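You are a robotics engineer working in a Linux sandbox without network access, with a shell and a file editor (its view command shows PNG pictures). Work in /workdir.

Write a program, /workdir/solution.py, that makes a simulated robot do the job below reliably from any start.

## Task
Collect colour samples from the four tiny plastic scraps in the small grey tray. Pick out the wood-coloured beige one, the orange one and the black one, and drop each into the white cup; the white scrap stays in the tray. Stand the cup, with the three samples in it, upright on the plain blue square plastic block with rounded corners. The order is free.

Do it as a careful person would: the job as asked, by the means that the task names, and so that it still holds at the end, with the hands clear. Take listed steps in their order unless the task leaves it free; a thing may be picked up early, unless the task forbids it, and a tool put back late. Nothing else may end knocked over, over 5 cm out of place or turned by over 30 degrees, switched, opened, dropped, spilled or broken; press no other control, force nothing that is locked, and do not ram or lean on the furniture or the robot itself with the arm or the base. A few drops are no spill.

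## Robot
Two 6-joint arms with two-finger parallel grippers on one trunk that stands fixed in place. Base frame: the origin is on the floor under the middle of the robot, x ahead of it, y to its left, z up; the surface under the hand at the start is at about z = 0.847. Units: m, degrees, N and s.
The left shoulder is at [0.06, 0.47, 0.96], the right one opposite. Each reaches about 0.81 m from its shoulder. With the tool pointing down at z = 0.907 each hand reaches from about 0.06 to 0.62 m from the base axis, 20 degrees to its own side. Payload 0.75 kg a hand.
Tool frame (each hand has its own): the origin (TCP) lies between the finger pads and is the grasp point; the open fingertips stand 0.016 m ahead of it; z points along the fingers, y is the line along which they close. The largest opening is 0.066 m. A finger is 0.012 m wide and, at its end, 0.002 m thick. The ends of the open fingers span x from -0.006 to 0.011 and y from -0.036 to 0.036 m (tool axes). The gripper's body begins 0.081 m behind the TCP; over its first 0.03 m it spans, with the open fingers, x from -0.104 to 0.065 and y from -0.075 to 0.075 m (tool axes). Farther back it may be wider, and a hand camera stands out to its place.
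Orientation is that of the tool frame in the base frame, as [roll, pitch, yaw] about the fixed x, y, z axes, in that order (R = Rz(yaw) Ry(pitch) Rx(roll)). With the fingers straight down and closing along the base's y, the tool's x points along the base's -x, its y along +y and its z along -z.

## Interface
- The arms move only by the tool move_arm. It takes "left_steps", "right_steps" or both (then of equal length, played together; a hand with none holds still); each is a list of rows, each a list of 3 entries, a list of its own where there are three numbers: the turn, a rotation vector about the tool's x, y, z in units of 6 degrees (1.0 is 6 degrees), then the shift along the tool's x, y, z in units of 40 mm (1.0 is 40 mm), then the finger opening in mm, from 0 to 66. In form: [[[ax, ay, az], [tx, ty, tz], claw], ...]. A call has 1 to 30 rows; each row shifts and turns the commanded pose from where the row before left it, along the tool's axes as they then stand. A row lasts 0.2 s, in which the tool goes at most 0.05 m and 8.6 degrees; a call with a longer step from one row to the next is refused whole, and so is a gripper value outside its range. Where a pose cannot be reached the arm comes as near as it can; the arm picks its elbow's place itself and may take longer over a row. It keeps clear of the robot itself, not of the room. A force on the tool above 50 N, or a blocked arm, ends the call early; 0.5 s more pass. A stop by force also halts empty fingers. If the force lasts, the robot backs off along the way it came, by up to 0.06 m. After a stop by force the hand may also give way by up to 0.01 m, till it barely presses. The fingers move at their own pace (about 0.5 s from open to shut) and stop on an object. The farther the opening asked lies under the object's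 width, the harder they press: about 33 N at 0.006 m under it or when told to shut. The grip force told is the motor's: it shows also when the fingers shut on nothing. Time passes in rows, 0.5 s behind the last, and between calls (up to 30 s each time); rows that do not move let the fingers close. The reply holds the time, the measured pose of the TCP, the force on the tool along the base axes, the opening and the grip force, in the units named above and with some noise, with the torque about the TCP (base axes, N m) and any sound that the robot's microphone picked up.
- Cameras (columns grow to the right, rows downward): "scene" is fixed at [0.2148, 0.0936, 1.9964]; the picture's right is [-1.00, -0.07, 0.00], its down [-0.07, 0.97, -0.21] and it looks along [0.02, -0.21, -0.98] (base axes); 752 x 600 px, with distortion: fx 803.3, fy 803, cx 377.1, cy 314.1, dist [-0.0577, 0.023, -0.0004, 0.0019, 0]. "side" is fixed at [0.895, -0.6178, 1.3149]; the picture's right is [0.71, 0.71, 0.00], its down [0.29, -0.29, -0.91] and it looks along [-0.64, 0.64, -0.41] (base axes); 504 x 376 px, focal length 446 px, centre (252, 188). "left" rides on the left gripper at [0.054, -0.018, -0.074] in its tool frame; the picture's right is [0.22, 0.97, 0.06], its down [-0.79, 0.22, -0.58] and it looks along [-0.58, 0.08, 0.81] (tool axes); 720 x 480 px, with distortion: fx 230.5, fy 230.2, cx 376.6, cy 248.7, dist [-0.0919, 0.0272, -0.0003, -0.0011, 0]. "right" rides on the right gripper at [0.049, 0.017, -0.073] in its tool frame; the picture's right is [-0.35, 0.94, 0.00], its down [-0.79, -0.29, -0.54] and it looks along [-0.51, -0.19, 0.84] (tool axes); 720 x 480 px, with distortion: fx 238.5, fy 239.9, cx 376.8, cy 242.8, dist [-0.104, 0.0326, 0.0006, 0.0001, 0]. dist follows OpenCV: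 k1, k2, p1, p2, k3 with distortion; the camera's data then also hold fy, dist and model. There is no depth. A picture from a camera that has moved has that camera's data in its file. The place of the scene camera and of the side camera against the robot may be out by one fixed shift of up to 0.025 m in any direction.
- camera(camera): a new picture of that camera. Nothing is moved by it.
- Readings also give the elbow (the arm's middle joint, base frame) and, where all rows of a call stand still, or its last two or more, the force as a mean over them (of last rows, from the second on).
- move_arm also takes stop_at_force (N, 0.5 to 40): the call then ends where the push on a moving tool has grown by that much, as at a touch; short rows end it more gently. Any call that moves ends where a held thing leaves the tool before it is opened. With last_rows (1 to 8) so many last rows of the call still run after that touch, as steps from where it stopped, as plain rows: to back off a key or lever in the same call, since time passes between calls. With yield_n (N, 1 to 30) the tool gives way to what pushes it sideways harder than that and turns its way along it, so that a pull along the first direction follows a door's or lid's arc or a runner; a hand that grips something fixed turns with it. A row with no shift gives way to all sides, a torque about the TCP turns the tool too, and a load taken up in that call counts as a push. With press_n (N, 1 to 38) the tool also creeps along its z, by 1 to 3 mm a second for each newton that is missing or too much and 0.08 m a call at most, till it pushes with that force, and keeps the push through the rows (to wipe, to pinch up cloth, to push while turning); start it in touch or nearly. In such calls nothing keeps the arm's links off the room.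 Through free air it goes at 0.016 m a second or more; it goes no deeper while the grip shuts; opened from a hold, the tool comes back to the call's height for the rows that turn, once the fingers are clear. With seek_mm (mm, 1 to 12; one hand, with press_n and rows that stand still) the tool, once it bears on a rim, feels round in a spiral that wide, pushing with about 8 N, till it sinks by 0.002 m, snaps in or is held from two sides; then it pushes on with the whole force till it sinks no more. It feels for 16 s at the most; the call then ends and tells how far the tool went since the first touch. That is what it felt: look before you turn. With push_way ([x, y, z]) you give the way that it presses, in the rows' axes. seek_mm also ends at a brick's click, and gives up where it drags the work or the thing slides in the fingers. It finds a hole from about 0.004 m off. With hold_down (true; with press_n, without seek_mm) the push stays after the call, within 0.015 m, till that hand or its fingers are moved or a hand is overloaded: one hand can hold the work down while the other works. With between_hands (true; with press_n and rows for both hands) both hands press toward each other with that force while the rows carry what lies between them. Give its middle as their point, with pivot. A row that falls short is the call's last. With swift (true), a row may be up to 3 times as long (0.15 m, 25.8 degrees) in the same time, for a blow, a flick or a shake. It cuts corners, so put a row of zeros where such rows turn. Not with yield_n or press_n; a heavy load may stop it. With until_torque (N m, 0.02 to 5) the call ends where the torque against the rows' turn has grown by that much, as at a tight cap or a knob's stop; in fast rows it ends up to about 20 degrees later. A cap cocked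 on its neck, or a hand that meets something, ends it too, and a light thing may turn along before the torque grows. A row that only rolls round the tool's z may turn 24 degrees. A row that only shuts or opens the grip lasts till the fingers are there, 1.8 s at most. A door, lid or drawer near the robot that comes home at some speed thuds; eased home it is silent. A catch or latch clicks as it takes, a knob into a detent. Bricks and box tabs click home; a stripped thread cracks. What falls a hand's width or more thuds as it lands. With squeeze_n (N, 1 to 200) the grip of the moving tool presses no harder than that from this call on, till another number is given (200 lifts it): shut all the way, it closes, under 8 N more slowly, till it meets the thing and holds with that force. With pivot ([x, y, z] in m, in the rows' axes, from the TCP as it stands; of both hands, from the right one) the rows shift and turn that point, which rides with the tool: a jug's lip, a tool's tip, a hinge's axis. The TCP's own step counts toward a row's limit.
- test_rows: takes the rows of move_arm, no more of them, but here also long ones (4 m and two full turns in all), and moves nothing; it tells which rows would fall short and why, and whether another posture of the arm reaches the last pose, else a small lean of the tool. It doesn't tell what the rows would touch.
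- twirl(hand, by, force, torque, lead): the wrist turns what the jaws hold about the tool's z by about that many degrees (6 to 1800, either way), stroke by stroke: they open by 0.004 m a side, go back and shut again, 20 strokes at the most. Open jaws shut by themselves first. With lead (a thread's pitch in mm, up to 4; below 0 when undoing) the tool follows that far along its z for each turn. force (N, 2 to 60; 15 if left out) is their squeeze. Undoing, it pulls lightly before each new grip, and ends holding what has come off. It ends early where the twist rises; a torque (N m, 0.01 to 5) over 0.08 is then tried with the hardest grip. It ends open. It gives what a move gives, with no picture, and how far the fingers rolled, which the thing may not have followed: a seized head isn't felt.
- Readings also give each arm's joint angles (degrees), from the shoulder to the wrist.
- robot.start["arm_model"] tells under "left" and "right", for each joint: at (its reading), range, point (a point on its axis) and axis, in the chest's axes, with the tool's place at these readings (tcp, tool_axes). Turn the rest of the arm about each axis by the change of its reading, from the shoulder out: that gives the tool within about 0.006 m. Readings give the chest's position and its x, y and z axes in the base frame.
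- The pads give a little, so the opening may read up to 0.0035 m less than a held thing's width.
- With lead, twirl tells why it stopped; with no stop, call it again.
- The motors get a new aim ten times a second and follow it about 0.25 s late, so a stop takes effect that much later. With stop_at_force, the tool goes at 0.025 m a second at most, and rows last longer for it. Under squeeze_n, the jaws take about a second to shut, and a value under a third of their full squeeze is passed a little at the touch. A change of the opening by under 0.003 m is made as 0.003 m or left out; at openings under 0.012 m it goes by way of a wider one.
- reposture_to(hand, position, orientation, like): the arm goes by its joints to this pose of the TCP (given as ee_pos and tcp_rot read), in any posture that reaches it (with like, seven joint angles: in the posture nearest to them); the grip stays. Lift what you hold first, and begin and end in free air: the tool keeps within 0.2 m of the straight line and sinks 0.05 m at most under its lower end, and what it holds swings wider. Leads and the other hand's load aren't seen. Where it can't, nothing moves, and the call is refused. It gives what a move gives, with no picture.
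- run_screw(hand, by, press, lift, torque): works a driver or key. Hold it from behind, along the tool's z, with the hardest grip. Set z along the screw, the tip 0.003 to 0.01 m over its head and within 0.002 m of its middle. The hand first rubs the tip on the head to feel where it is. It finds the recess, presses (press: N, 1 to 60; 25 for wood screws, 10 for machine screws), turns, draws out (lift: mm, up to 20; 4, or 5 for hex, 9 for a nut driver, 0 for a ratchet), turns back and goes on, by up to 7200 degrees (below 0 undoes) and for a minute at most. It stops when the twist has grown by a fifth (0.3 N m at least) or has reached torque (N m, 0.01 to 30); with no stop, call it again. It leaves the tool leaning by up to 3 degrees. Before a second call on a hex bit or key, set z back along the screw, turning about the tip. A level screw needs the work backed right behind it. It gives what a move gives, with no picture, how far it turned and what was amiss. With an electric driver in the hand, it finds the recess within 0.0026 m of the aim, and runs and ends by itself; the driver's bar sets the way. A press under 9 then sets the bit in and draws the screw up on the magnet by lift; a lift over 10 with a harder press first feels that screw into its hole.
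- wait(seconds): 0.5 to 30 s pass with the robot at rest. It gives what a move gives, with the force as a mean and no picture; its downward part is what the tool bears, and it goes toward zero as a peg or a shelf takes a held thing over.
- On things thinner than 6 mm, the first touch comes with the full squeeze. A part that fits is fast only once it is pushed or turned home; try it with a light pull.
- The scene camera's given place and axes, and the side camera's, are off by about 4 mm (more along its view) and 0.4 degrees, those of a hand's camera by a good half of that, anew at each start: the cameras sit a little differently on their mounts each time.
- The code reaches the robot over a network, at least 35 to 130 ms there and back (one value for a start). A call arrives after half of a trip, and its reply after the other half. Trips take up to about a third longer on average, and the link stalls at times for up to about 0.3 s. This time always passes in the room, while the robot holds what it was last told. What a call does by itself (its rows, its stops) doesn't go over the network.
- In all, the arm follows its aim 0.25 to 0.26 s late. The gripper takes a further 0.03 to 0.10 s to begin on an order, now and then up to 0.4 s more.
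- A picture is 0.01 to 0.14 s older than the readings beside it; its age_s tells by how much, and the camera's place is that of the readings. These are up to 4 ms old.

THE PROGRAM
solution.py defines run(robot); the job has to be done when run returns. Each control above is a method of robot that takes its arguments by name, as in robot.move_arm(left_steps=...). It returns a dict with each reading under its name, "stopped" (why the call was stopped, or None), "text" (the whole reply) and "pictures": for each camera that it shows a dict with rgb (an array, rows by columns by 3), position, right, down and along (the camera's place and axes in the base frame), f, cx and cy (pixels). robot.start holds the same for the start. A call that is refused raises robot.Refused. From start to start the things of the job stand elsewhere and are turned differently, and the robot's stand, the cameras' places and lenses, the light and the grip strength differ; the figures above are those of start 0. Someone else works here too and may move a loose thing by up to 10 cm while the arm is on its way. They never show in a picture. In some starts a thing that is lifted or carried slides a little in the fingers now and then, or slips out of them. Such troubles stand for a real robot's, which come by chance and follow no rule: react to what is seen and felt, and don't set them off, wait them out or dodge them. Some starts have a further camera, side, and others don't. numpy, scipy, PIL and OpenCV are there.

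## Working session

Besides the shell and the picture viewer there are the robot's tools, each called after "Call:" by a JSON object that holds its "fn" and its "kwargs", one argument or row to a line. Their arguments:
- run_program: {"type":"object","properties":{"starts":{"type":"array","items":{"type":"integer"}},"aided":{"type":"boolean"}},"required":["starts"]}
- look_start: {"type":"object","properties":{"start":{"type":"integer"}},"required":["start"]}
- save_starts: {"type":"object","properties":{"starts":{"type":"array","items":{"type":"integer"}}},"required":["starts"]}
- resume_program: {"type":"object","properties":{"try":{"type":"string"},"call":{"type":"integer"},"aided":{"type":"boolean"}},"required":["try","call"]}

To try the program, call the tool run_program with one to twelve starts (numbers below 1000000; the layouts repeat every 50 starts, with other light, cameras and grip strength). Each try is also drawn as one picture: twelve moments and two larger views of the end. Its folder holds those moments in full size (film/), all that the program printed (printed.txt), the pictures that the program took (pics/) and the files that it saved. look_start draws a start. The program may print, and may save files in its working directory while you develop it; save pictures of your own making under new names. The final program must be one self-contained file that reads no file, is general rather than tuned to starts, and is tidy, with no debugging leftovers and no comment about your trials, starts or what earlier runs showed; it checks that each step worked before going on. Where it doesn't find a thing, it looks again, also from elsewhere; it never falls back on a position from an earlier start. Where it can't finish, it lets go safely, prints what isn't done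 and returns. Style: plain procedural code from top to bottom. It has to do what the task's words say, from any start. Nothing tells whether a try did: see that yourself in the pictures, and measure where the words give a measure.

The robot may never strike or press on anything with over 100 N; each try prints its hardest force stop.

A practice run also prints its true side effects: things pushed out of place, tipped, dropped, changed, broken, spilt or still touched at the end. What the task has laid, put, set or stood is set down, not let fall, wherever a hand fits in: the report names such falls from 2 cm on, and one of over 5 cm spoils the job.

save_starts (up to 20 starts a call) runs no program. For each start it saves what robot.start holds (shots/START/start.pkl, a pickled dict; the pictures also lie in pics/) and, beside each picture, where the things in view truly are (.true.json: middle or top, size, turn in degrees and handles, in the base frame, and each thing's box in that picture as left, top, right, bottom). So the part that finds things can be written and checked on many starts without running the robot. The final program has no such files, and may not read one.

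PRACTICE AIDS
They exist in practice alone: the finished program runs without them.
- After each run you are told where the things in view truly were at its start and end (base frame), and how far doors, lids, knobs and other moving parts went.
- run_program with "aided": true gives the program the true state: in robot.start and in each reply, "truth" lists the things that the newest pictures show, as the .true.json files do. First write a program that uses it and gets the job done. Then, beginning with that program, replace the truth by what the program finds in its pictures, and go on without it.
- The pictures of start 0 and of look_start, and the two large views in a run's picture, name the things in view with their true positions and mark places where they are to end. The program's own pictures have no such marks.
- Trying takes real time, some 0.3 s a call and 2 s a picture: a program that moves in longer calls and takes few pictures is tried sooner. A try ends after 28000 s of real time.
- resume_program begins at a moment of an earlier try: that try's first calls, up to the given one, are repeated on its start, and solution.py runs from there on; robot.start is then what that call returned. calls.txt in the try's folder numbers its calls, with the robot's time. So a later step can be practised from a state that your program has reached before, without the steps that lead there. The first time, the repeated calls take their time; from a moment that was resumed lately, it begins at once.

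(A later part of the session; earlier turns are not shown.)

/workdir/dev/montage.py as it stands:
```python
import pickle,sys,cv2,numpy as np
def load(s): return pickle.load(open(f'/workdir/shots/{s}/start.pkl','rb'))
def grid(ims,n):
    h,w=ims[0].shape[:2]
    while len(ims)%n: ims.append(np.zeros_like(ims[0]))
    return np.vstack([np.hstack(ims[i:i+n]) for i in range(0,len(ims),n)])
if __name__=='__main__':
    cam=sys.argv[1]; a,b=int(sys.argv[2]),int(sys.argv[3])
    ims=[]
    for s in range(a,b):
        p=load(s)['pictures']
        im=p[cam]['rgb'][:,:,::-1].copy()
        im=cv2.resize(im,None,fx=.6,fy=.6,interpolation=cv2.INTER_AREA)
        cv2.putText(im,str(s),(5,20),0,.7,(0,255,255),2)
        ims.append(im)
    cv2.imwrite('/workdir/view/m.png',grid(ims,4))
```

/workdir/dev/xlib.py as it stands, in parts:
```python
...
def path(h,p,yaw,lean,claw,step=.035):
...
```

```bash
cd /workdir && sed -n 520,1130p solution.py
```

```text
# A pose is the place of the fingertips, the hand's yaw, and its lean along x and y (radians).
HANDS = ("left", "right")
WRIST = np.array([0.0, 0.0, -0.2])      # in the tool frame
ARM_LENGTH = 0.606
REACH = 0.589
WRIST_BEND = np.radians(120)
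LEAD_RANGE = ([-0.009, -0.009, -0.015, -0.02, -0.02, -0.02], [0.009, 0.009, 0.026, 0.02, 0.02, 0.02])


def axes_of(pose):
    lean = pose[..., [5, 4, 4]] * [1, -1, 0]
    return turn(lean) @ turn(pose[..., 3:4] * UP) * [-1, 1, -1]


def pose_of(tcp, axes, near_yaw):
    lean = unit(axes[:2, 2]) * np.arccos(np.clip(-axes[2, 2], -1, 1))
    level = turn([-lean[1], lean[0], 0]) @ axes
    yaw = np.arctan2(-level[1, 0], -level[0, 0])
    return np.r_[tcp + axes @ TIP, yaw + 2 * np.pi * np.round((near_yaw - yaw) / (2 * np.pi)), lean]


def on_hand(pose, points):
    """Points of the tool frame in the room."""
    return pose[..., None, :3] + (points - TIP) @ np.swapaxes(axes_of(pose), -1, -2)


def moved_by(pose, shift):
    return pose + np.concatenate([shift, np.zeros_like(shift)], -1)


def way_back(pose):
    """The way back along the fingers, for each metre of height."""
    way = axes_of(pose)[..., 2]
    return way / way[..., 2:]


def drawn_back(pose, rise):
    return moved_by(pose, way_back(pose) * rise)


def arm_shape(arm, pose):
    """The wrist's place from the shoulder, and the slopes of the upper arm and the forearm."""
    wrist = pose[..., :3] + axes_of(pose) @ (WRIST - TIP) - arm["shoulder"]
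    slope = np.arcsin(unit(wrist)[..., 2])
    bend = np.arccos(np.minimum(np.linalg.norm(wrist, axis=-1) / ARM_LENGTH, 1))
    return wrist, slope + bend, slope - bend


def overreach(arm, poses):
    """By about how far poses lie beyond the arm's reach; below zero within it."""
    wrist, _, slope = arm_shape(arm, poses)
    forearm = np.column_stack([unit(wrist[:, :2]) * np.cos(slope)[:, None], np.sin(slope)])
    bend = np.arccos(np.clip((forearm * axes_of(poses)[..., 2]).sum(1), -1, 1))
    return np.maximum(np.linalg.norm(wrist, axis=1) - REACH, 0.2 * (bend - WRIST_BEND))


def outward(arm, point):
    return unit(point[:2] - arm["shoulder"][:2])


def heading(arm, point):
    return np.arctan2(*outward(arm, point)[::-1])


def within_reach(arm, pose):
    """The pose, leaning away from the shoulder as far as the arm needs."""
    leaning = pose + np.radians(np.arange(70))[:, None] * np.r_[0, 0, 0, 0, outward(arm, pose)]
    return leaning[np.maximum(overreach(arm, leaning), 0).argmin()]


def take_readings(job, reply):
    for hand in HANDS:
        job[hand].update(tcp=np.array(reply[hand + "_ee_pos"], float),
                         axes=Rotation.from_euler("xyz", reply[hand + "_tcp_rot"], degrees=True).as_matrix(),
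                         width=reply[hand + "_gripper_width"], squeeze=reply[hand + "_gripper_force"])


def read_pose(arm):
    return pose_of(arm["tcp"], arm["axes"], arm["aim"][3])


def true_pose(job, arm):
    error = job["mean"][SLOTS[arm["name"]]]
    return pose_of(arm["tcp"] + error[:3], turn(error[3:]) @ arm["axes"], arm["aim"][3])


def row_between(start, end, opening):
    axes = axes_of(start)
    rotvec = Rotation.from_matrix(axes.T @ axes_of(end)).as_rotvec()
    shift = (end[:3] - axes_of(end) @ TIP - start[:3]) @ axes + TIP
    return [(np.degrees(rotvec) / 6).tolist(), (shift / 0.04).tolist(), float(1000 * opening)]


def drive(job, arm, aims, step=0.03, **options):
    """Lead the arm's commanded pose through some poses, and check that it still has its load."""
    path = [arm["aim"]]
    for aim in aims:
        change = aim - path[-1]
        swing = abs(change[3]) + np.linalg.norm(change[4:])
        count = int(max(np.linalg.norm(change[:3]) / step, swing / np.radians(7.5))) + 1
        path.extend(np.linspace(path[-1], aim, count + 1)[1:])
    for first in range(0, len(path) - 1, 30):
        part = path[first:first + 31]
        rows = [row_between(start, end, arm["opening"]) for start, end in zip(part, part[1:])]
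        reply = job["robot"].move_arm(**{arm["name"] + "_steps": rows}, **options)
        take_readings(job, reply)
        arm["aim"] = part[-1]
        if reply["stopped"]:
            reached = min(part, key=lambda pose: np.abs(axes_of(pose) - arm["axes"]).sum())
            arm["aim"] = pose_of(arm["tcp"], arm["axes"], reached[3])
        if arm["load"] and arm["width"] < 0.0012:
            load, arm["load"] = arm["load"], None
            raise Setback(f"the {load} is not in the fingers")
        require(not reply["stopped"], f"the {arm['name']} arm was stopped: {reply['stopped']}")


def sag(arm):
    return arm["aim"][2] - read_pose(arm)[2]


def grip(job, arm, load, force, sink=0.0):
    """Shut the fingers, sinking as asked and by as much as a sagging arm creeps up meanwhile."""
    sink += 0.15 * max(sag(arm), 0)
    arm.update(opening=0, load=load)
    lower = moved_by(arm["aim"], -UP * sink)
    for _ in range(3):
        drive(job, arm, [lower, lower], squeeze_n=force)
        if arm["squeeze"] > 0.6 * force:
            break
    arm["taken at"] = true_pose(job, arm)


def release(job, arm, opening):
    """Stop pressing down and open the fingers; ease them off again if they bear against something."""
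    if sag(arm) < -0.008:
        drive(job, arm, [moved_by(arm["aim"], (read_pose(arm) - arm["aim"])[:3] - UP * 0.004)])
    arm.update(opening=opening, load=None)
    drive(job, arm, [arm["aim"], arm["aim"]])
    if arm["width"] < opening - 0.0025:
        arm["opening"] = max(arm["width"] - 0.008, 0)
        drive(job, arm, [arm["aim"]])


def go_through(job, arm, poses):
    """Move through poses in the room, allowing for the error of the arm's readings."""
    error = read_pose(arm) - true_pose(job, arm)
    drive(job, arm, [within_reach(arm, pose + error) for pose in poses], 0.02 if arm["load"] else 0.03)


def greatest_drop(arm, aim):
    """How far the hand sinks on a new aim if the shoulder joint sticks."""
    raising = arm_shape(arm, aim)[1] - arm_shape(arm, arm["aim"])[1]
    stuck = raising * np.linalg.norm(aim[:2] - arm["shoulder"][:2])
    return arm["aim"][2] - aim[2] + max(min(stuck, LEAD_RANGE[1][2] - sag(arm)), 0)


def ease_to(job, arm, pose, slack, way=UP):
    """Come down to a pose in ever shorter steps, making up for how far the soft arm trails; gives the miss."""
    for _ in range(12):
        height = max(true_pose(job, arm)[2] - pose[2], 0)
        goal = moved_by(pose, way * max(height / 2 - 0.002, 0))
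        lead = arm["aim"] - read_pose(arm)
        aim = goal + read_pose(arm) - true_pose(job, arm) + np.clip(lead, *LEAD_RANGE)
        excess = greatest_drop(arm, aim) / (0.8 * height + slack)
        drive(job, arm, [arm["aim"] + (aim - arm["aim"]) / max(excess, 1)], 0.008)
        miss = true_pose(job, arm)[:3] - pose[:3]
        blocked = lead[2] < LEAD_RANGE[0][2]
        if blocked or (miss[2] < slack and np.linalg.norm(miss[:2]) < slack + 0.0015):
            break
    return miss


def bear_down(job, arm):
    """Sink until the fingertips rest on what is under them."""
    resting = min(sag(arm) - 0.004, 0.3 * sag(arm) - 0.007)
    for _ in range(6):
        drive(job, arm, [moved_by(arm["aim"], -UP * min(sag(arm) - resting + 0.001, 0.007))])
        if sag(arm) < resting + 0.001:
            break


def rise_to(job, arm, pose):
    """Rise in steps until the fingertips have truly got up to a pose."""
    for _ in range(7):
        rest = pose[:3] - true_pose(job, arm)[:3]
        if rest[2] < 0.004:
            break
        drive(job, arm, [moved_by(arm["aim"], rest * [0.4, 0.4, 1])], 0.008)


def at_height(pose, height):
    return np.r_[pose[:2], max(pose[2], height), pose[3:]]


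def travel_height(job):
    return top_of(known(job, "cup"))[2] + 0.05


def travel(job, arm, pose):
    """Go up, across above everything on the bench, and down to a pose."""
    park(job, job["left" if arm is job["right"] else "right"])
    arm["parked"] = False
    height = travel_height(job) + 0.015 * (arm["load"] == "cup")
    go_through(job, arm, [at_height(true_pose(job, arm), height), at_height(pose, height), pose])


def park(job, arm):
    """Fold an arm in front of the trunk, clear of the bench and of the scene camera's view."""
    if not arm["parked"]:
        place = arm["shoulder"] + [0.02, -0.25 * np.sign(arm["shoulder"][1]), 0.11]
        go_through(job, arm, [at_height(true_pose(job, arm), travel_height(job)),
                              np.r_[place, heading(arm, place), 0, 0]])
        arm["parked"] = True


def park_arms(job):
    for hand in HANDS:
        park(job, job[hand])


# ---------------------------------------------------------------- looking

def start_job(robot):
    mean, cov = first_belief()
    job = {"robot": robot, "mean": mean, "cov": cov, "seen": set(), "random": np.random.default_rng(0),
           "in tray": {}, "in cup": {}, "dropped": 0, "tries": dict.fromkeys(SAMPLES, 0)}
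    job.update({hand: {"name": hand, "parked": False, "load": None, "looked from": np.zeros(6)} for hand in HANDS})
    take_readings(job, robot.start)
    for hand in HANDS:
        arm, view = job[hand], make_view(robot.start["pictures"][hand])
        arm["shoulder"] = np.add(robot.start["chest position"], robot.start["arm_model"][hand]["point"][1])
        arm["aim"], arm["opening"] = pose_of(arm["tcp"], arm["axes"], 0), 0.02
        arm["camera"] = dict(view, eye=(view["eye"] - arm["tcp"]) @ arm["axes"], axes=view["axes"] @ arm["axes"])
        arm["mount"] = find_camera_mount(arm["camera"], arm["width"], np.zeros(6),
                                         np.diag(np.repeat([0.002, 0.004], 3) ** -2))[0]
    return job


def hanging_foot(job, arm):
    """Where the foot of the cup in a hand is."""
    pose = true_pose(job, arm)
    return pose[:3] + axes_of(pose) @ arm["cup foot"]


def find_hanging_cup(job, arm, view):
    """Measure how the cup has slid and swung in the fingers."""
    view, pose = corrected(view, job["mean"]), true_pose(job, arm)
    cup, information = {**view["cup"], "on block": True}, np.diag(np.repeat([0.005, 0.2], 3) ** -2)

    def model(values, like):
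        seen, seen_like = (shifted(view, v[:3], v[3:], pose[:3]) for v in (values, like))
        return (seen,) + outline(cup, to_thing(cup, seen_like["eye"]))

    guesses = [np.r_[UP * slide, axes_of(pose)[:, 1] * swing] for slide in (0, 0.008) for swing in np.r_[-4:5] / 10]
    fits = [fit_edges(model, guess, np.zeros(6), information, (24, 18, 12, 8, 5, 3, 2)) for guess in guesses]
    values, _, match, _ = max(fits, key=lambda fit: fit[2] * fit[3] - 0.01 * fit[0] @ information @ fit[0])
    if match > 0.5:
        to_hand = turn(values[3:]) @ axes_of(pose)
        arm["cup foot"], arm["cup axis"] = (cup["foot"] - values[:3] - pose[:3]) @ to_hand, UP @ to_hand


def look(job, camera):
    view = dict(make_view(job["robot"].camera(camera=camera)["pictures"][camera]), name=camera)
    view["cup"] = known(job, "cup") if "cup" in job["seen"] else None
    for hand in HANDS:
        if job[hand]["load"] == "cup":
            view["cup"]["foot"] = hanging_foot(job, job[hand])
    if camera == "scene":
        return dict(view, pivot=view["eye"])
    arm, slot = job[camera], SLOTS[camera]
    arm["axes"] = view["axes"].T @ arm["camera"]["axes"]
    arm["tcp"] = view["eye"] - arm["axes"] @ arm["camera"]["eye"]
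    moved = np.linalg.norm((read_pose(arm) - arm["looked from"]) / np.repeat([0.15, 0.6], 3))
    arm["looked from"] = read_pose(arm)
    job["cov"][slot, slot] += (np.repeat([0.003, 0.016], 3) * np.clip(moved, 0.35, 1)) ** 2
    view = dict(view, eye=arm["camera"]["eye"], axes=arm["camera"]["axes"])
    view = shifted(view, arm["mount"][:3], arm["mount"][3:], view["eye"])
    mask_fingers(view, arm["width"])
    return dict(view, eye=arm["tcp"] + arm["axes"] @ view["eye"], axes=view["axes"] @ arm["axes"].T,
                pivot=arm["tcp"])


# ---------------------------------------------------------------- choosing poses

PINCH_DEPTH = 0.022     # of the fingertips below the rim of the cup
BODY = np.array([[x, y, -0.081] for x in np.linspace(-0.104, 0.065, 7) for y in np.linspace(-0.075, 0.075, 7)
                 if abs(x) < 0.05 or abs(y) < 0.06])


def finger_points(opening):
    back = np.r_[0, 0.008, np.arange(0.016, 0.07, 0.005)]
    return np.vstack([finger_edge(back, side, opening, a, b) for side in (-1, 1) for a in (0, 1) for b in (0, 1)])


def clearance(thing, points, inside=False):
    """The least gap between each set of points and a thing, which they are outside or inside of."""
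    points = to_thing(thing, points)
    beside = room_inside(thing, points) if inside else edge_distance(thing, points)
    return np.maximum(beside, points[..., 2] - thing["size"][2]).min(-1)


def shortfall(gap, wanted):
    return np.maximum(wanted - gap, 0) * 1000


def awkwardness(job, arm, poses):
    """A cost for poses at the end of a joint's range, or with the gripper's body near anything."""
    body = on_hand(poses, BODY)
    gap = np.minimum(clearance(known(job, "cup"), body), body[..., 2].min(-1) - job["mean"][0] - 0.045)
    twist = np.abs(poses[:, 3] - heading(arm, poses[0]))
    spare = -overreach(arm, poses + read_pose(arm) - true_pose(job, arm))
    return (shortfall(gap, 0.015) + 3 * shortfall(spare, 0) + 0.15 * shortfall(spare, 0.015)
            + 0.3 * twist + shortfall(-twist, -2.6))


def best_choice(job, cost, low, high):
    """The values between two bounds that cost least, by a random search that closes in."""
    low, high = np.array(low, float), np.array(high, float)
    trials = job["random"].uniform(low, high, (1500, len(low)))
    for spread, keep in ((0.12, 40), (0.07, 25), (0.04, 10), (0.02, 5), (0.01, 3)):
        best = trials[np.argsort(cost(trials))[:keep]]
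        near = best[np.arange(400) % keep] + job["random"].normal(0, spread, (400, len(low))) * (high - low)
        trials = np.vstack([best, np.clip(near, low, high)])
    costs = cost(trials)
    return trials[costs.argmin()], costs.min()


def leaning_poses(place, values):
    """Poses from yaw, pitch, roll and a shift from a place along and across the hand."""
    yaw, pitch, roll, along, across = values.T[:5, :, None]
    ahead, aside = np.hstack([np.cos(yaw), np.sin(yaw)]), np.hstack([-np.sin(yaw), np.cos(yaw)])
    return np.hstack([raised(place[:2] + along * ahead + across * aside, place[2]), yaw,
                      pitch * ahead + roll * aside])


def plan_look(job, arm, points, aside):
    """A pose from which the hand's camera looks straight down on some points, past the fingers."""
    centre, camera, now = points.mean(0), arm["camera"], true_pose(job, arm)

    def poses_of(values):
        return moved_by(leaning_poses(np.r_[centre[:2], travel_height(job) - 0.01], values), values[:, 5:] * UP)

    def cost(values):
        poses = poses_of(values)
        seen = (points - poses[:, None, :3]) @ axes_of(poses) + TIP
        pixels, sight = project(camera, seen), seen - camera["eye"]
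        margin = np.minimum(pixels, 2 * camera["centre"] - pixels).min((1, 2))
        past_fingers = (sight[..., 0] / np.maximum(sight[..., 2], 0.01)).min(1) + 0.45
        eye = on_hand(poses, camera["eye"][None])[:, 0] - centre - [0, aside, 0]
        return (np.clip(25 - margin, 0, 200) / 5 + np.clip(-30 * past_fingers, 0, 30) + 30 * eye[:, 2]
                + 60 * (eye[:, :2] ** 2).sum(1) / eye[:, 2] ** 2 + 4 * (values[:, 1:3] ** 2).sum(1)
                + 0.3 * np.abs(values[:, 0] - now[3]) + awkwardness(job, arm, poses))

    ahead = heading(arm, centre)
    values, total = best_choice(job, cost, [ahead - 2.6, -0.8, -0.6, -0.1, -0.1, 0],
                                [ahead + 2.6, 0.8, 0.6, 0.1, 0.1, 0.06])
    return {"arm": arm, "hover": poses_of(values[None])[0], "cost": total / 4}


def plan_pick(job, arm, scrap, others):
    """The pose and opening with which an arm best gets its fingers round a scrap, and their cost."""
    tray, place, shut = known(job, "tray"), scrap - UP * SCRAP_HEIGHT / 2, finger_points(0.001)
    in_tray = edge_distance(tray, to_thing(tray, scrap)) < 0
    leeway = 0.006 if in_tray else 0.010

    def poses_of(values):
        poses = leaning_poses(place, values)
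        rise = np.abs(values[:, 2]) * values[:, 5] / 2 + np.abs(values[:, 1]) * 0.003 + 0.0005
        return moved_by(poses, np.column_stack([0.003 * poses[:, 4:], rise]))

    def cost(values):
        yaw, pitch, roll, along, across, opening = values.T
        poses = poses_of(values)
        fingers = on_hand(poses, shut + np.sign(shut) * [0, 0.5, 0] * opening[:, None, None])
        room = np.min([clearance(tray, fingers, in_tray), clearance(known(job, "cup"), fingers) - 0.004,
                       clearance(known(job, "block"), fingers + UP * 0.005)], 0)
        total = shortfall(room, 0.005) ** 2 * 0.3
        for other in others:
            gap = np.maximum(np.linalg.norm(fingers[..., :2] - other[:2], axis=-1) - SCRAP_RADIUS,
                             fingers[..., 2] - other[2] - SCRAP_HEIGHT / 2).min(-1)
            total += shortfall(gap, 0.004) ** 2 * 0.25
        play = opening / 2 * np.cos(roll) - SCRAP_RADIUS - np.abs(across) - 0.003 * np.abs(roll)
        total += 18 * np.maximum(1 - play / leeway, 0) ** 2 + 12 * pitch ** 2 + 90 * roll ** 2 + (along / 0.0016) ** 2
        return total + np.maximum(awkwardness(job, arm, poses), awkwardness(job, arm, drawn_back(poses, 0.04)))

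    ahead = heading(arm, place)
    values, total = best_choice(job, cost, [ahead - 2.6, -0.7, -0.35, -0.005, -0.004, 0.02],
                                [ahead + 2.6, 0.7, 0.35, 0.005, 0.004, 0.019 + 2 * leeway])
    return {"arm": arm, "pose": poses_of(values[None])[0], "opening": values[5], "cost": total}


def lower_finger(poses):
    """The direction in which the lower finger moves as the hand opens."""
    closing = axes_of(poses)[..., 1]
    return -closing * np.sign(closing[..., 2:])


def plan_freeing(job, arm, scrap):
    """A pose with the shut fingertips on a scrap, the lower one away from the walls, and its cost."""
    tray, top, fingers = known(job, "tray"), scrap + UP * SCRAP_HEIGHT / 2, finger_points(0)

    def cost(values):
        poses = leaning_poses(top, values)
        room = clearance(tray, on_hand(poses, fingers), inside=True)
        room_after = -edge_distance(tray, to_thing(tray, top + 0.02 * lower_finger(poses))) - WALL - SCRAP_RADIUS
        return (0.3 * shortfall(room, 0.004) ** 2 + 0.1 * shortfall(room_after, 0.007) ** 2
                + 15 * (values[:, 1:3] ** 2).sum(1) + shortfall(np.abs(values[:, 2]), 0.2)
                + ((values[:, 3:] / 0.0012) ** 2).sum(1)
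                + np.maximum(awkwardness(job, arm, poses), awkwardness(job, arm, drawn_back(poses, 0.04))))

    ahead = heading(arm, top)
    values, total = best_choice(job, cost, [ahead - 2.6, -0.7, -0.6, -0.003, -0.003],
                                [ahead + 2.6, 0.7, 0.6, 0.003, 0.003])
    return {"arm": arm, "pose": leaning_poses(top, values[None])[0], "cost": total}


def plan_drop(job, arm, opening):
    """The pose that takes the fingertips deepest into the cup, and its cost."""
    cup, fingers = known(job, "cup"), finger_points(opening)

    def poses_of(values):
        return moved_by(leaning_poses(top_of(cup), values), values[:, 5:] * UP)

    def cost(values):
        poses = poses_of(values)
        room = clearance(cup, on_hand(poses, fingers), inside=True)
        aside = np.linalg.norm(values[:, 3:5], axis=1)
        return (3 * shortfall(room, 0.009) + shortfall(-aside, -0.010) + 500 * (values[:, 5] + 0.04)
                + np.maximum(awkwardness(job, arm, poses), awkwardness(job, arm, drawn_back(poses, 0.03))))

    ahead = heading(arm, cup["foot"])
    values, total = best_choice(job, cost, [ahead - 1.2, -0.2, -0.5, -0.012, -0.012, -0.04],
                                [ahead + 1.2, 1.0, 0.5, 0.012, 0.012, 0.01])
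    pose = poses_of(values[None])[0]
    return {"arm": arm, "pose": pose, "hover": at_height(pose, top_of(cup)[2] + 0.04), "cost": total}


def pinch_poses(cup, top, values):
    """Poses with the fingers astride the wall of a cup, from yaw, pitch and the side it hangs on."""
    yaw, pitch, side = values[:, 0], values[:, 1], np.where(values[:, 2] < 0, -1, 1)
    slope = (1 - SHAPES["cup"]["taper"]) * cup["size"][0] / cup["size"][2]
    radius = cup["size"][0] - WALL / 2 - slope * PINCH_DEPTH
    return leaning_poses(top - UP * PINCH_DEPTH,
                         np.stack([yaw, pitch, -side * slope, 0.018 * np.sin(pitch), side * radius], -1))


def pinch_pose(cup, pinch, rise):
    return pinch_poses(cup, top_of(cup) + UP * rise, pinch[None])[0]


def plan_carry(job, arm, target, pinch=None):
    """Yaw, pitch and side of the pinch, the yaw for standing the cup on a target, and their cost."""
    cup = known(job, "cup")

    def cost(values):
        take = pinch_poses(cup, top_of(cup), values)
        leave = pinch_poses(cup, target + UP * cup["size"][2], values[:, [3, 1, 2]])
        high = [moved_by(poses, (travel_height(job) - poses[:, 2:3]) * UP)
                for poses in (take, (take + leave) / 2, leave)]
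        return (np.max([awkwardness(job, arm, poses) for poses in [take] + high], 0)
                + 28 * values[:, 1] ** 2 + np.abs(values[:, 3] - values[:, 0] - turning))

    ahead = heading(arm, cup["foot"])
    turning = heading(arm, target) - ahead
    low, high = ([ahead - 2, -0.1, -1], [ahead + 2, 0.9, 1]) if pinch is None else (pinch, pinch)
    values, total = best_choice(job, cost, [*low, ahead + turning - 2], [*high, ahead + turning + 2])
    return {"arm": arm, "pinch": values[:3], "hover": pinch_pose(cup, values, PINCH_DEPTH + 0.04),
            "end": pinch_pose(dict(cup, foot=target), values[[3, 1, 2]], 0), "cost": total}


def standing_pose(arm, pose, target):
    """The pose that stands the cup in a hand on a target, as nearly level as the arm's reach allows."""
    tilt, poses = np.cross(axes_of(pose) @ arm["cup axis"], UP), []
    for share in np.linspace(1, 0, 9):
        axes = turn(tilt * share) @ axes_of(pose)
        poses.append(pose_of(target - axes @ (arm["cup foot"] + TIP), axes, pose[3]))
    return poses[np.maximum(overreach(arm, np.array(poses)) + 0.004, 0).argmin()]


def feasible(plan, kind):
    require(plan["cost"] < 45, f"the {kind} is out of reach")
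    return plan


# ---------------------------------------------------------------- finding things

def nearest_arm(job, point):
    return min((job[hand] for hand in HANDS), key=lambda arm: np.linalg.norm(point - arm["shoulder"]))


def loaded_arm(job):
    return next((job[hand] for hand in HANDS if job[hand]["load"]), None)


def cheapest(plans):
    """The plan that costs least, with a little preference for the arm that is already out."""
    return min(plans, key=lambda plan: plan["cost"] + plan.get("later", 0) + 1.5 * plan["arm"]["parked"])


def look_towards(job, arm, point, short, height):
    """A picture with the hand some way short of a point on the bench."""
    distance = min(np.linalg.norm(point[:2] - arm["shoulder"][:2]) - short, 0.62)
    place = arm["shoulder"][:2] + distance * outward(arm, point)
    pose = np.r_[place, job["mean"][0] + height, heading(arm, point), 0, 0]
    travel(job, arm, at_height(pose, travel_height(job)))
    return look(job, arm["name"])


def search(job, kind):
    """Look for a thing with the scene camera, and with the hands' cameras from several places."""
    last = known(job, kind)["foot"]
    spots = [np.array([x, y, last[2]]) for x in (0.38, 0.52) for y in np.linspace(-0.42, 0.3, 4)]
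    for spot in [last] + sorted(spots, key=lambda spot: np.linalg.norm(spot - last)):
        park_arms(job)
        if locate(job, look(job, "scene"), kind):
            return
        if locate(job, look_towards(job, nearest_arm(job, spot), spot, 0.04, 0.19), kind):
            return
    raise Setback(f"the {kind} is not to be seen standing anywhere")


def survey(job):
    """Find everything anew. Gives the scene, with the tray and the cup masked."""
    park_arms(job)
    view = look(job, "scene")
    for kind in ("block", "cup", "tray"):
        if not locate(job, view, kind):
            search(job, kind)
    for kind in ("cup", "tray"):
        view["free"] = free_beside(corrected(view, job["mean"]), known(job, kind))
    return view


def first_look(job):
    job["first scene"] = survey(job)
    foot = known(job, "tray")["foot"]
    locate(job, look_towards(job, nearest_arm(job, foot), foot, 0.03, 0.13), "tray")


def close_in(job, kind, make_plan):
    """Go to where a plan wants to look at a thing; plan again if the thing has been moved.

    Gives the plan, the picture, and how far the thing is from where the plan took it to be.
    """
    for _ in range(4):
        before, plan = known(job, kind)["foot"], make_plan()
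        travel(job, plan["arm"], plan["hover"])
        view = look(job, plan["arm"]["name"])
        if not locate(job, view, kind):
            search(job, kind)
        elif np.linalg.norm(known(job, kind)["foot"] - before) < 0.015:
            return dict(plan, view=view, origin=before)
    raise Setback(f"the {kind} does not show from close by")


def confirm(job, arm, kind):
    """Check with the hand's camera that a thing is still where it was."""
    before = known(job, kind)["foot"]
    require(locate(job, look(job, arm["name"]), kind), f"the {kind} does not show under the hand")
    require(np.linalg.norm(known(job, kind)["foot"] - before) < 0.006, f"the {kind} has moved")


def rim_of(thing):
    return to_room(thing, raised(ring(thing["kind"], thing["size"])[0][::2], thing["size"][2]))


def scraps_in(job, kind, aside=0.0):
    """Look down into the tray or the cup; gives the places of the scraps in it by colour."""
    def make_plan():
        return cheapest(plan_look(job, job[hand], rim_of(known(job, kind)), aside) for hand in HANDS)

    view = close_in(job, kind, make_plan)["view"]
    found = find_scraps(corrected(view, job["mean"]), known(job, kind))
    job["in " + kind] = {colour: to_room(known(job, kind), scrap["at"]) for colour, scrap in found.items()
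                         if scrap["area"] > LEAST_AREA[colour]}
    return job["in " + kind]


def new_spots(before, view, height):
    """A level grid, and how much a spot of a scrap's size stands out at each cell as new."""
    view = dict(view, tone=view["tone"] - before["tone"], free=view["free"] * before["free"])
    grid, change, shown = plan_view(view, *WORK_AREA, height, 0.002)
    change = np.linalg.norm(change - np.median(change[shown], 0), axis=-1) * shown
    around = np.float32(np.abs(np.hypot(*np.mgrid[-17:18, -17:18]) - 13) < 4)
    nearby = cv2.filter2D(change, -1, around) / np.maximum(cv2.filter2D(np.float32(shown), -1, around), 1)
    return grid, ndimage.gaussian_filter(change, 1.2) - 3 * nearby


def find_stray(job):
    """Where a scrap has come to lie on the bench or the block, if the scene camera shows one."""
    view = corrected(survey(job), job["mean"])
    block, height = known(job, "block"), job["mean"][0] + SCRAP_HEIGHT / 2
    grid, spots = new_spots(job["first scene"], view, height)
    route = np.linspace(known(job, "tray")["foot"][:2], known(job, "cup")["foot"][:2], 10)
    spots /= 1 + (np.linalg.norm(grid[..., None, :] - route, axis=-1).min(-1) / 0.2) ** 4
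    best = np.unravel_index(spots.argmax(), spots.shape)
    if spots[best] < 0.13:
        return None
    place = np.r_[grid[best], height]
    higher = place + (view["eye"] - place) * block["size"][2] / (view["eye"] - place)[2]
    return higher if edge_distance(block, to_thing(block, higher)) < 0 else place


# ---------------------------------------------------------------- collecting the samples

def reach_into_tray(job, arm, pose):
    """Bring the fingertips down to a pose in the tray, steering by the tray's rim."""
    tray = known(job, "tray")
    spot, start = to_thing(tray, pose[:3]), top_of(tray)[2] + 0.03 - pose[2]
    travel(job, arm, drawn_back(pose, start))
```

```bash
cd /workdir && grep -n "may_free in" solution.py && grep -c "DEV\|dev_\|truth\|open(" solution.py; python3 -c "import ast;ast.parse(open('solution.py').read());print('ok')"; python3 -m pyflakes solution.py 2>&1 | head
```

```text
1175:    for may_free in (True, True, False):
0
ok
python3.13: No module named pyflakes
```

Call:
{"fn": "run_program", "kwargs": {
  "starts": [207]
}}

```text
start 207: the program ran to its end; ended at 164 s after 117 calls; force stops 0; side effects: none; picture: runs/032_start207/film.png
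truly, at the start (base frame, m): purge scrap middle [0.337, 0.159, 0.854], turned -62.0 degrees; desiccant cup middle [0.476, -0.078, 0.884], turned 33.0 degrees; purge scrap middle [0.341, 0.097, 0.854], turned -32.0 degrees; purge scrap middle [0.364, 0.14, 0.854], turned -83.0 degrees; weighing riser top [0.482, -0.263, 0.872], turned 134.0 degrees; scrap tray middle [0.343, 0.114, 0.868], turned -96.0 degrees; purge scrap middle [0.348, 0.068, 0.854], turned -96.0 degrees; weighing riser middle [0.482, -0.263, 0.858], turned 138.0 degrees; sponge middle [0.589, -0.093, 0.86]; printed gear middle [0.589, 0.099, 0.852], turned -96.0 degrees
truly, at the end (base frame, m): purge scrap middle [0.468, -0.259, 0.884], turned 101.0 degrees; desiccant cup middle [0.481, -0.26, 0.913], turned 19.0 degrees; purge scrap middle [0.478, -0.244, 0.884], turned 68.0 degrees; weighing riser top [0.482, -0.262, 0.872], turned 134.0 degrees; scrap tray middle [0.345, 0.115, 0.868], turned -94.0 degrees; purge scrap middle [0.35, 0.07, 0.854], turned -94.0 degrees
truly, parts that move: dryer heat dial turns from -50 (shut) to 50 (open) degrees: -50 at the start, -50 to -50 on the way, -50 at the end
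Done.
```

View /workdir/runs/032_start207/film.png

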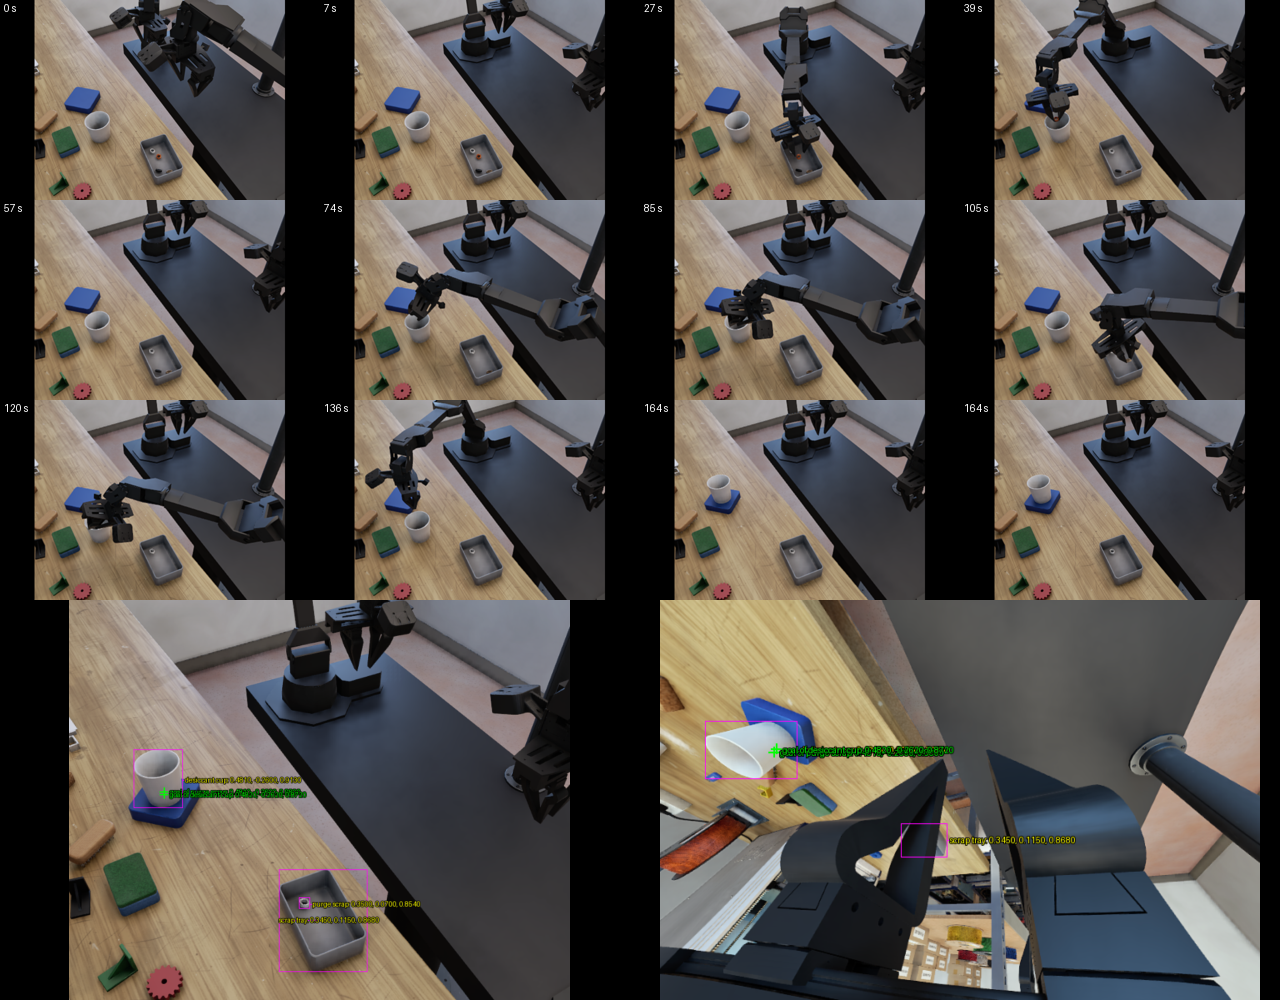

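```bash
cd /workdir && ls runs/032_start207 runs/032_start207/pics | head -120; cat runs/032_start207/printed.txt; cat dev/pic.py
```

```text
runs/032_start207:
calls.txt
film
film.png
pics
printed.txt
solution.py

runs/032_start207/pics:
000_left.json
000_left.png
000_right.json
000_right.png
000_scene.json
000_scene.png
000_side.json
000_side.png
004_scene.json
004_scene.png
006_left.json
006_left.png
009_left.json
009_left.png
013_right.json
013_right.png
016_right.json
016_right.png
019_right.json
019_right.png
029_right.json
029_right.png
033_right.json
033_right.png
039_right.json
039_right.png
041_right.json
041_right.png
045_left.json
045_left.png
049_left.json
049_left.png
052_left.json
052_left.png
061_left.json
061_left.png
064_left.json
064_left.png
071_left.json
071_left.png
073_left.json
073_left.png
076_left.json
076_left.png
080_left.json
080_left.png
084_left.json
084_left.png
092_left.json
092_left.png
096_left.json
096_left.png
102_left.json
102_left.png
104_left.json
104_left.png
108_right.json
108_right.png
110_right.json
110_right.png
114_right.json
114_right.png
121_right.json
121_right.png
135_right.json
135_right.png
137_right.json
137_right.png
140_scene.json
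140_scene.png
Done.
"""pic.py ncols scale run n n n [run n n ...] : pictures by dev call number"""
import sys,pickle,glob,os,cv2,numpy as np
sys.path.insert(0,'/workdir/dev')
from montage import grid
def rundir(r): return sorted(glob.glob(f'/workdir/runs/*{r}' if 'start' in str(r) else f'/workdir/runs/*_start{r}'))[-1]
def files(run):
    d=rundir(run); L,V=pickle.load(open(d+'/calls.pkl','rb'))
    F=[f for f in sorted(glob.glob(d+'/pics/*.png')) if not os.path.basename(f).startswith('000')]
    N=[n for n,l in enumerate(L) if l[0]=='camera']
    return dict(zip(N,F)) if len(N)==len(F) else {n:f for n in N for f in F if int(os.path.basename(f)[:3])==n},L,V
if __name__=='__main__':
    ims=[]; sc=float(sys.argv[2])
    for a in sys.argv[3:]:
        if 'start' in a: F=files(a)[0]; run=a; continue
        if int(a) not in F: print('no picture',a); continue
        im=cv2.resize(cv2.imread(F[int(a)]),(int(720*sc),int(480*sc)),interpolation=cv2.INTER_AREA if sc<1 else cv2.INTER_CUBIC)
        cv2.putText(im,f'{run} {a}',(5,18),0,.55,(0,255,255),1); ims.append(im)
    cv2.imwrite('/workdir/view/m.png',grid(ims,int(sys.argv[1])))
```

```bash
cd /workdir && cat > dev/last.py <<'E'
"""last.py BATCH : the last hand picture (cup from above) and the tray's crop of the last film frame"""
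import sys,glob,os,cv2,numpy as np
sys.path.insert(0,'/workdir/dev')
from montage import grid
ims=[]
for d in sorted(glob.glob(f'/workdir/runs/{sys.argv[1]}_start*'),key=lambda d:int(d.split('start')[-1])):
    F=[f for f in sorted(glob.glob(d+'/pics/*.png')) if 'left' in f or 'right' in f]
    im=cv2.imread(F[-1])[0:330,190:560]
    im=cv2.resize(im,None,fx=1.0,fy=1.0)
    cv2.putText(im,d.split('start')[-1],(5,18),0,.6,(0,255,255),2); ims.append(im)
cv2.imwrite('/workdir/view/m.png',grid(ims,4))
E
python3 dev/last.py 032
```

```text
(no output)
```

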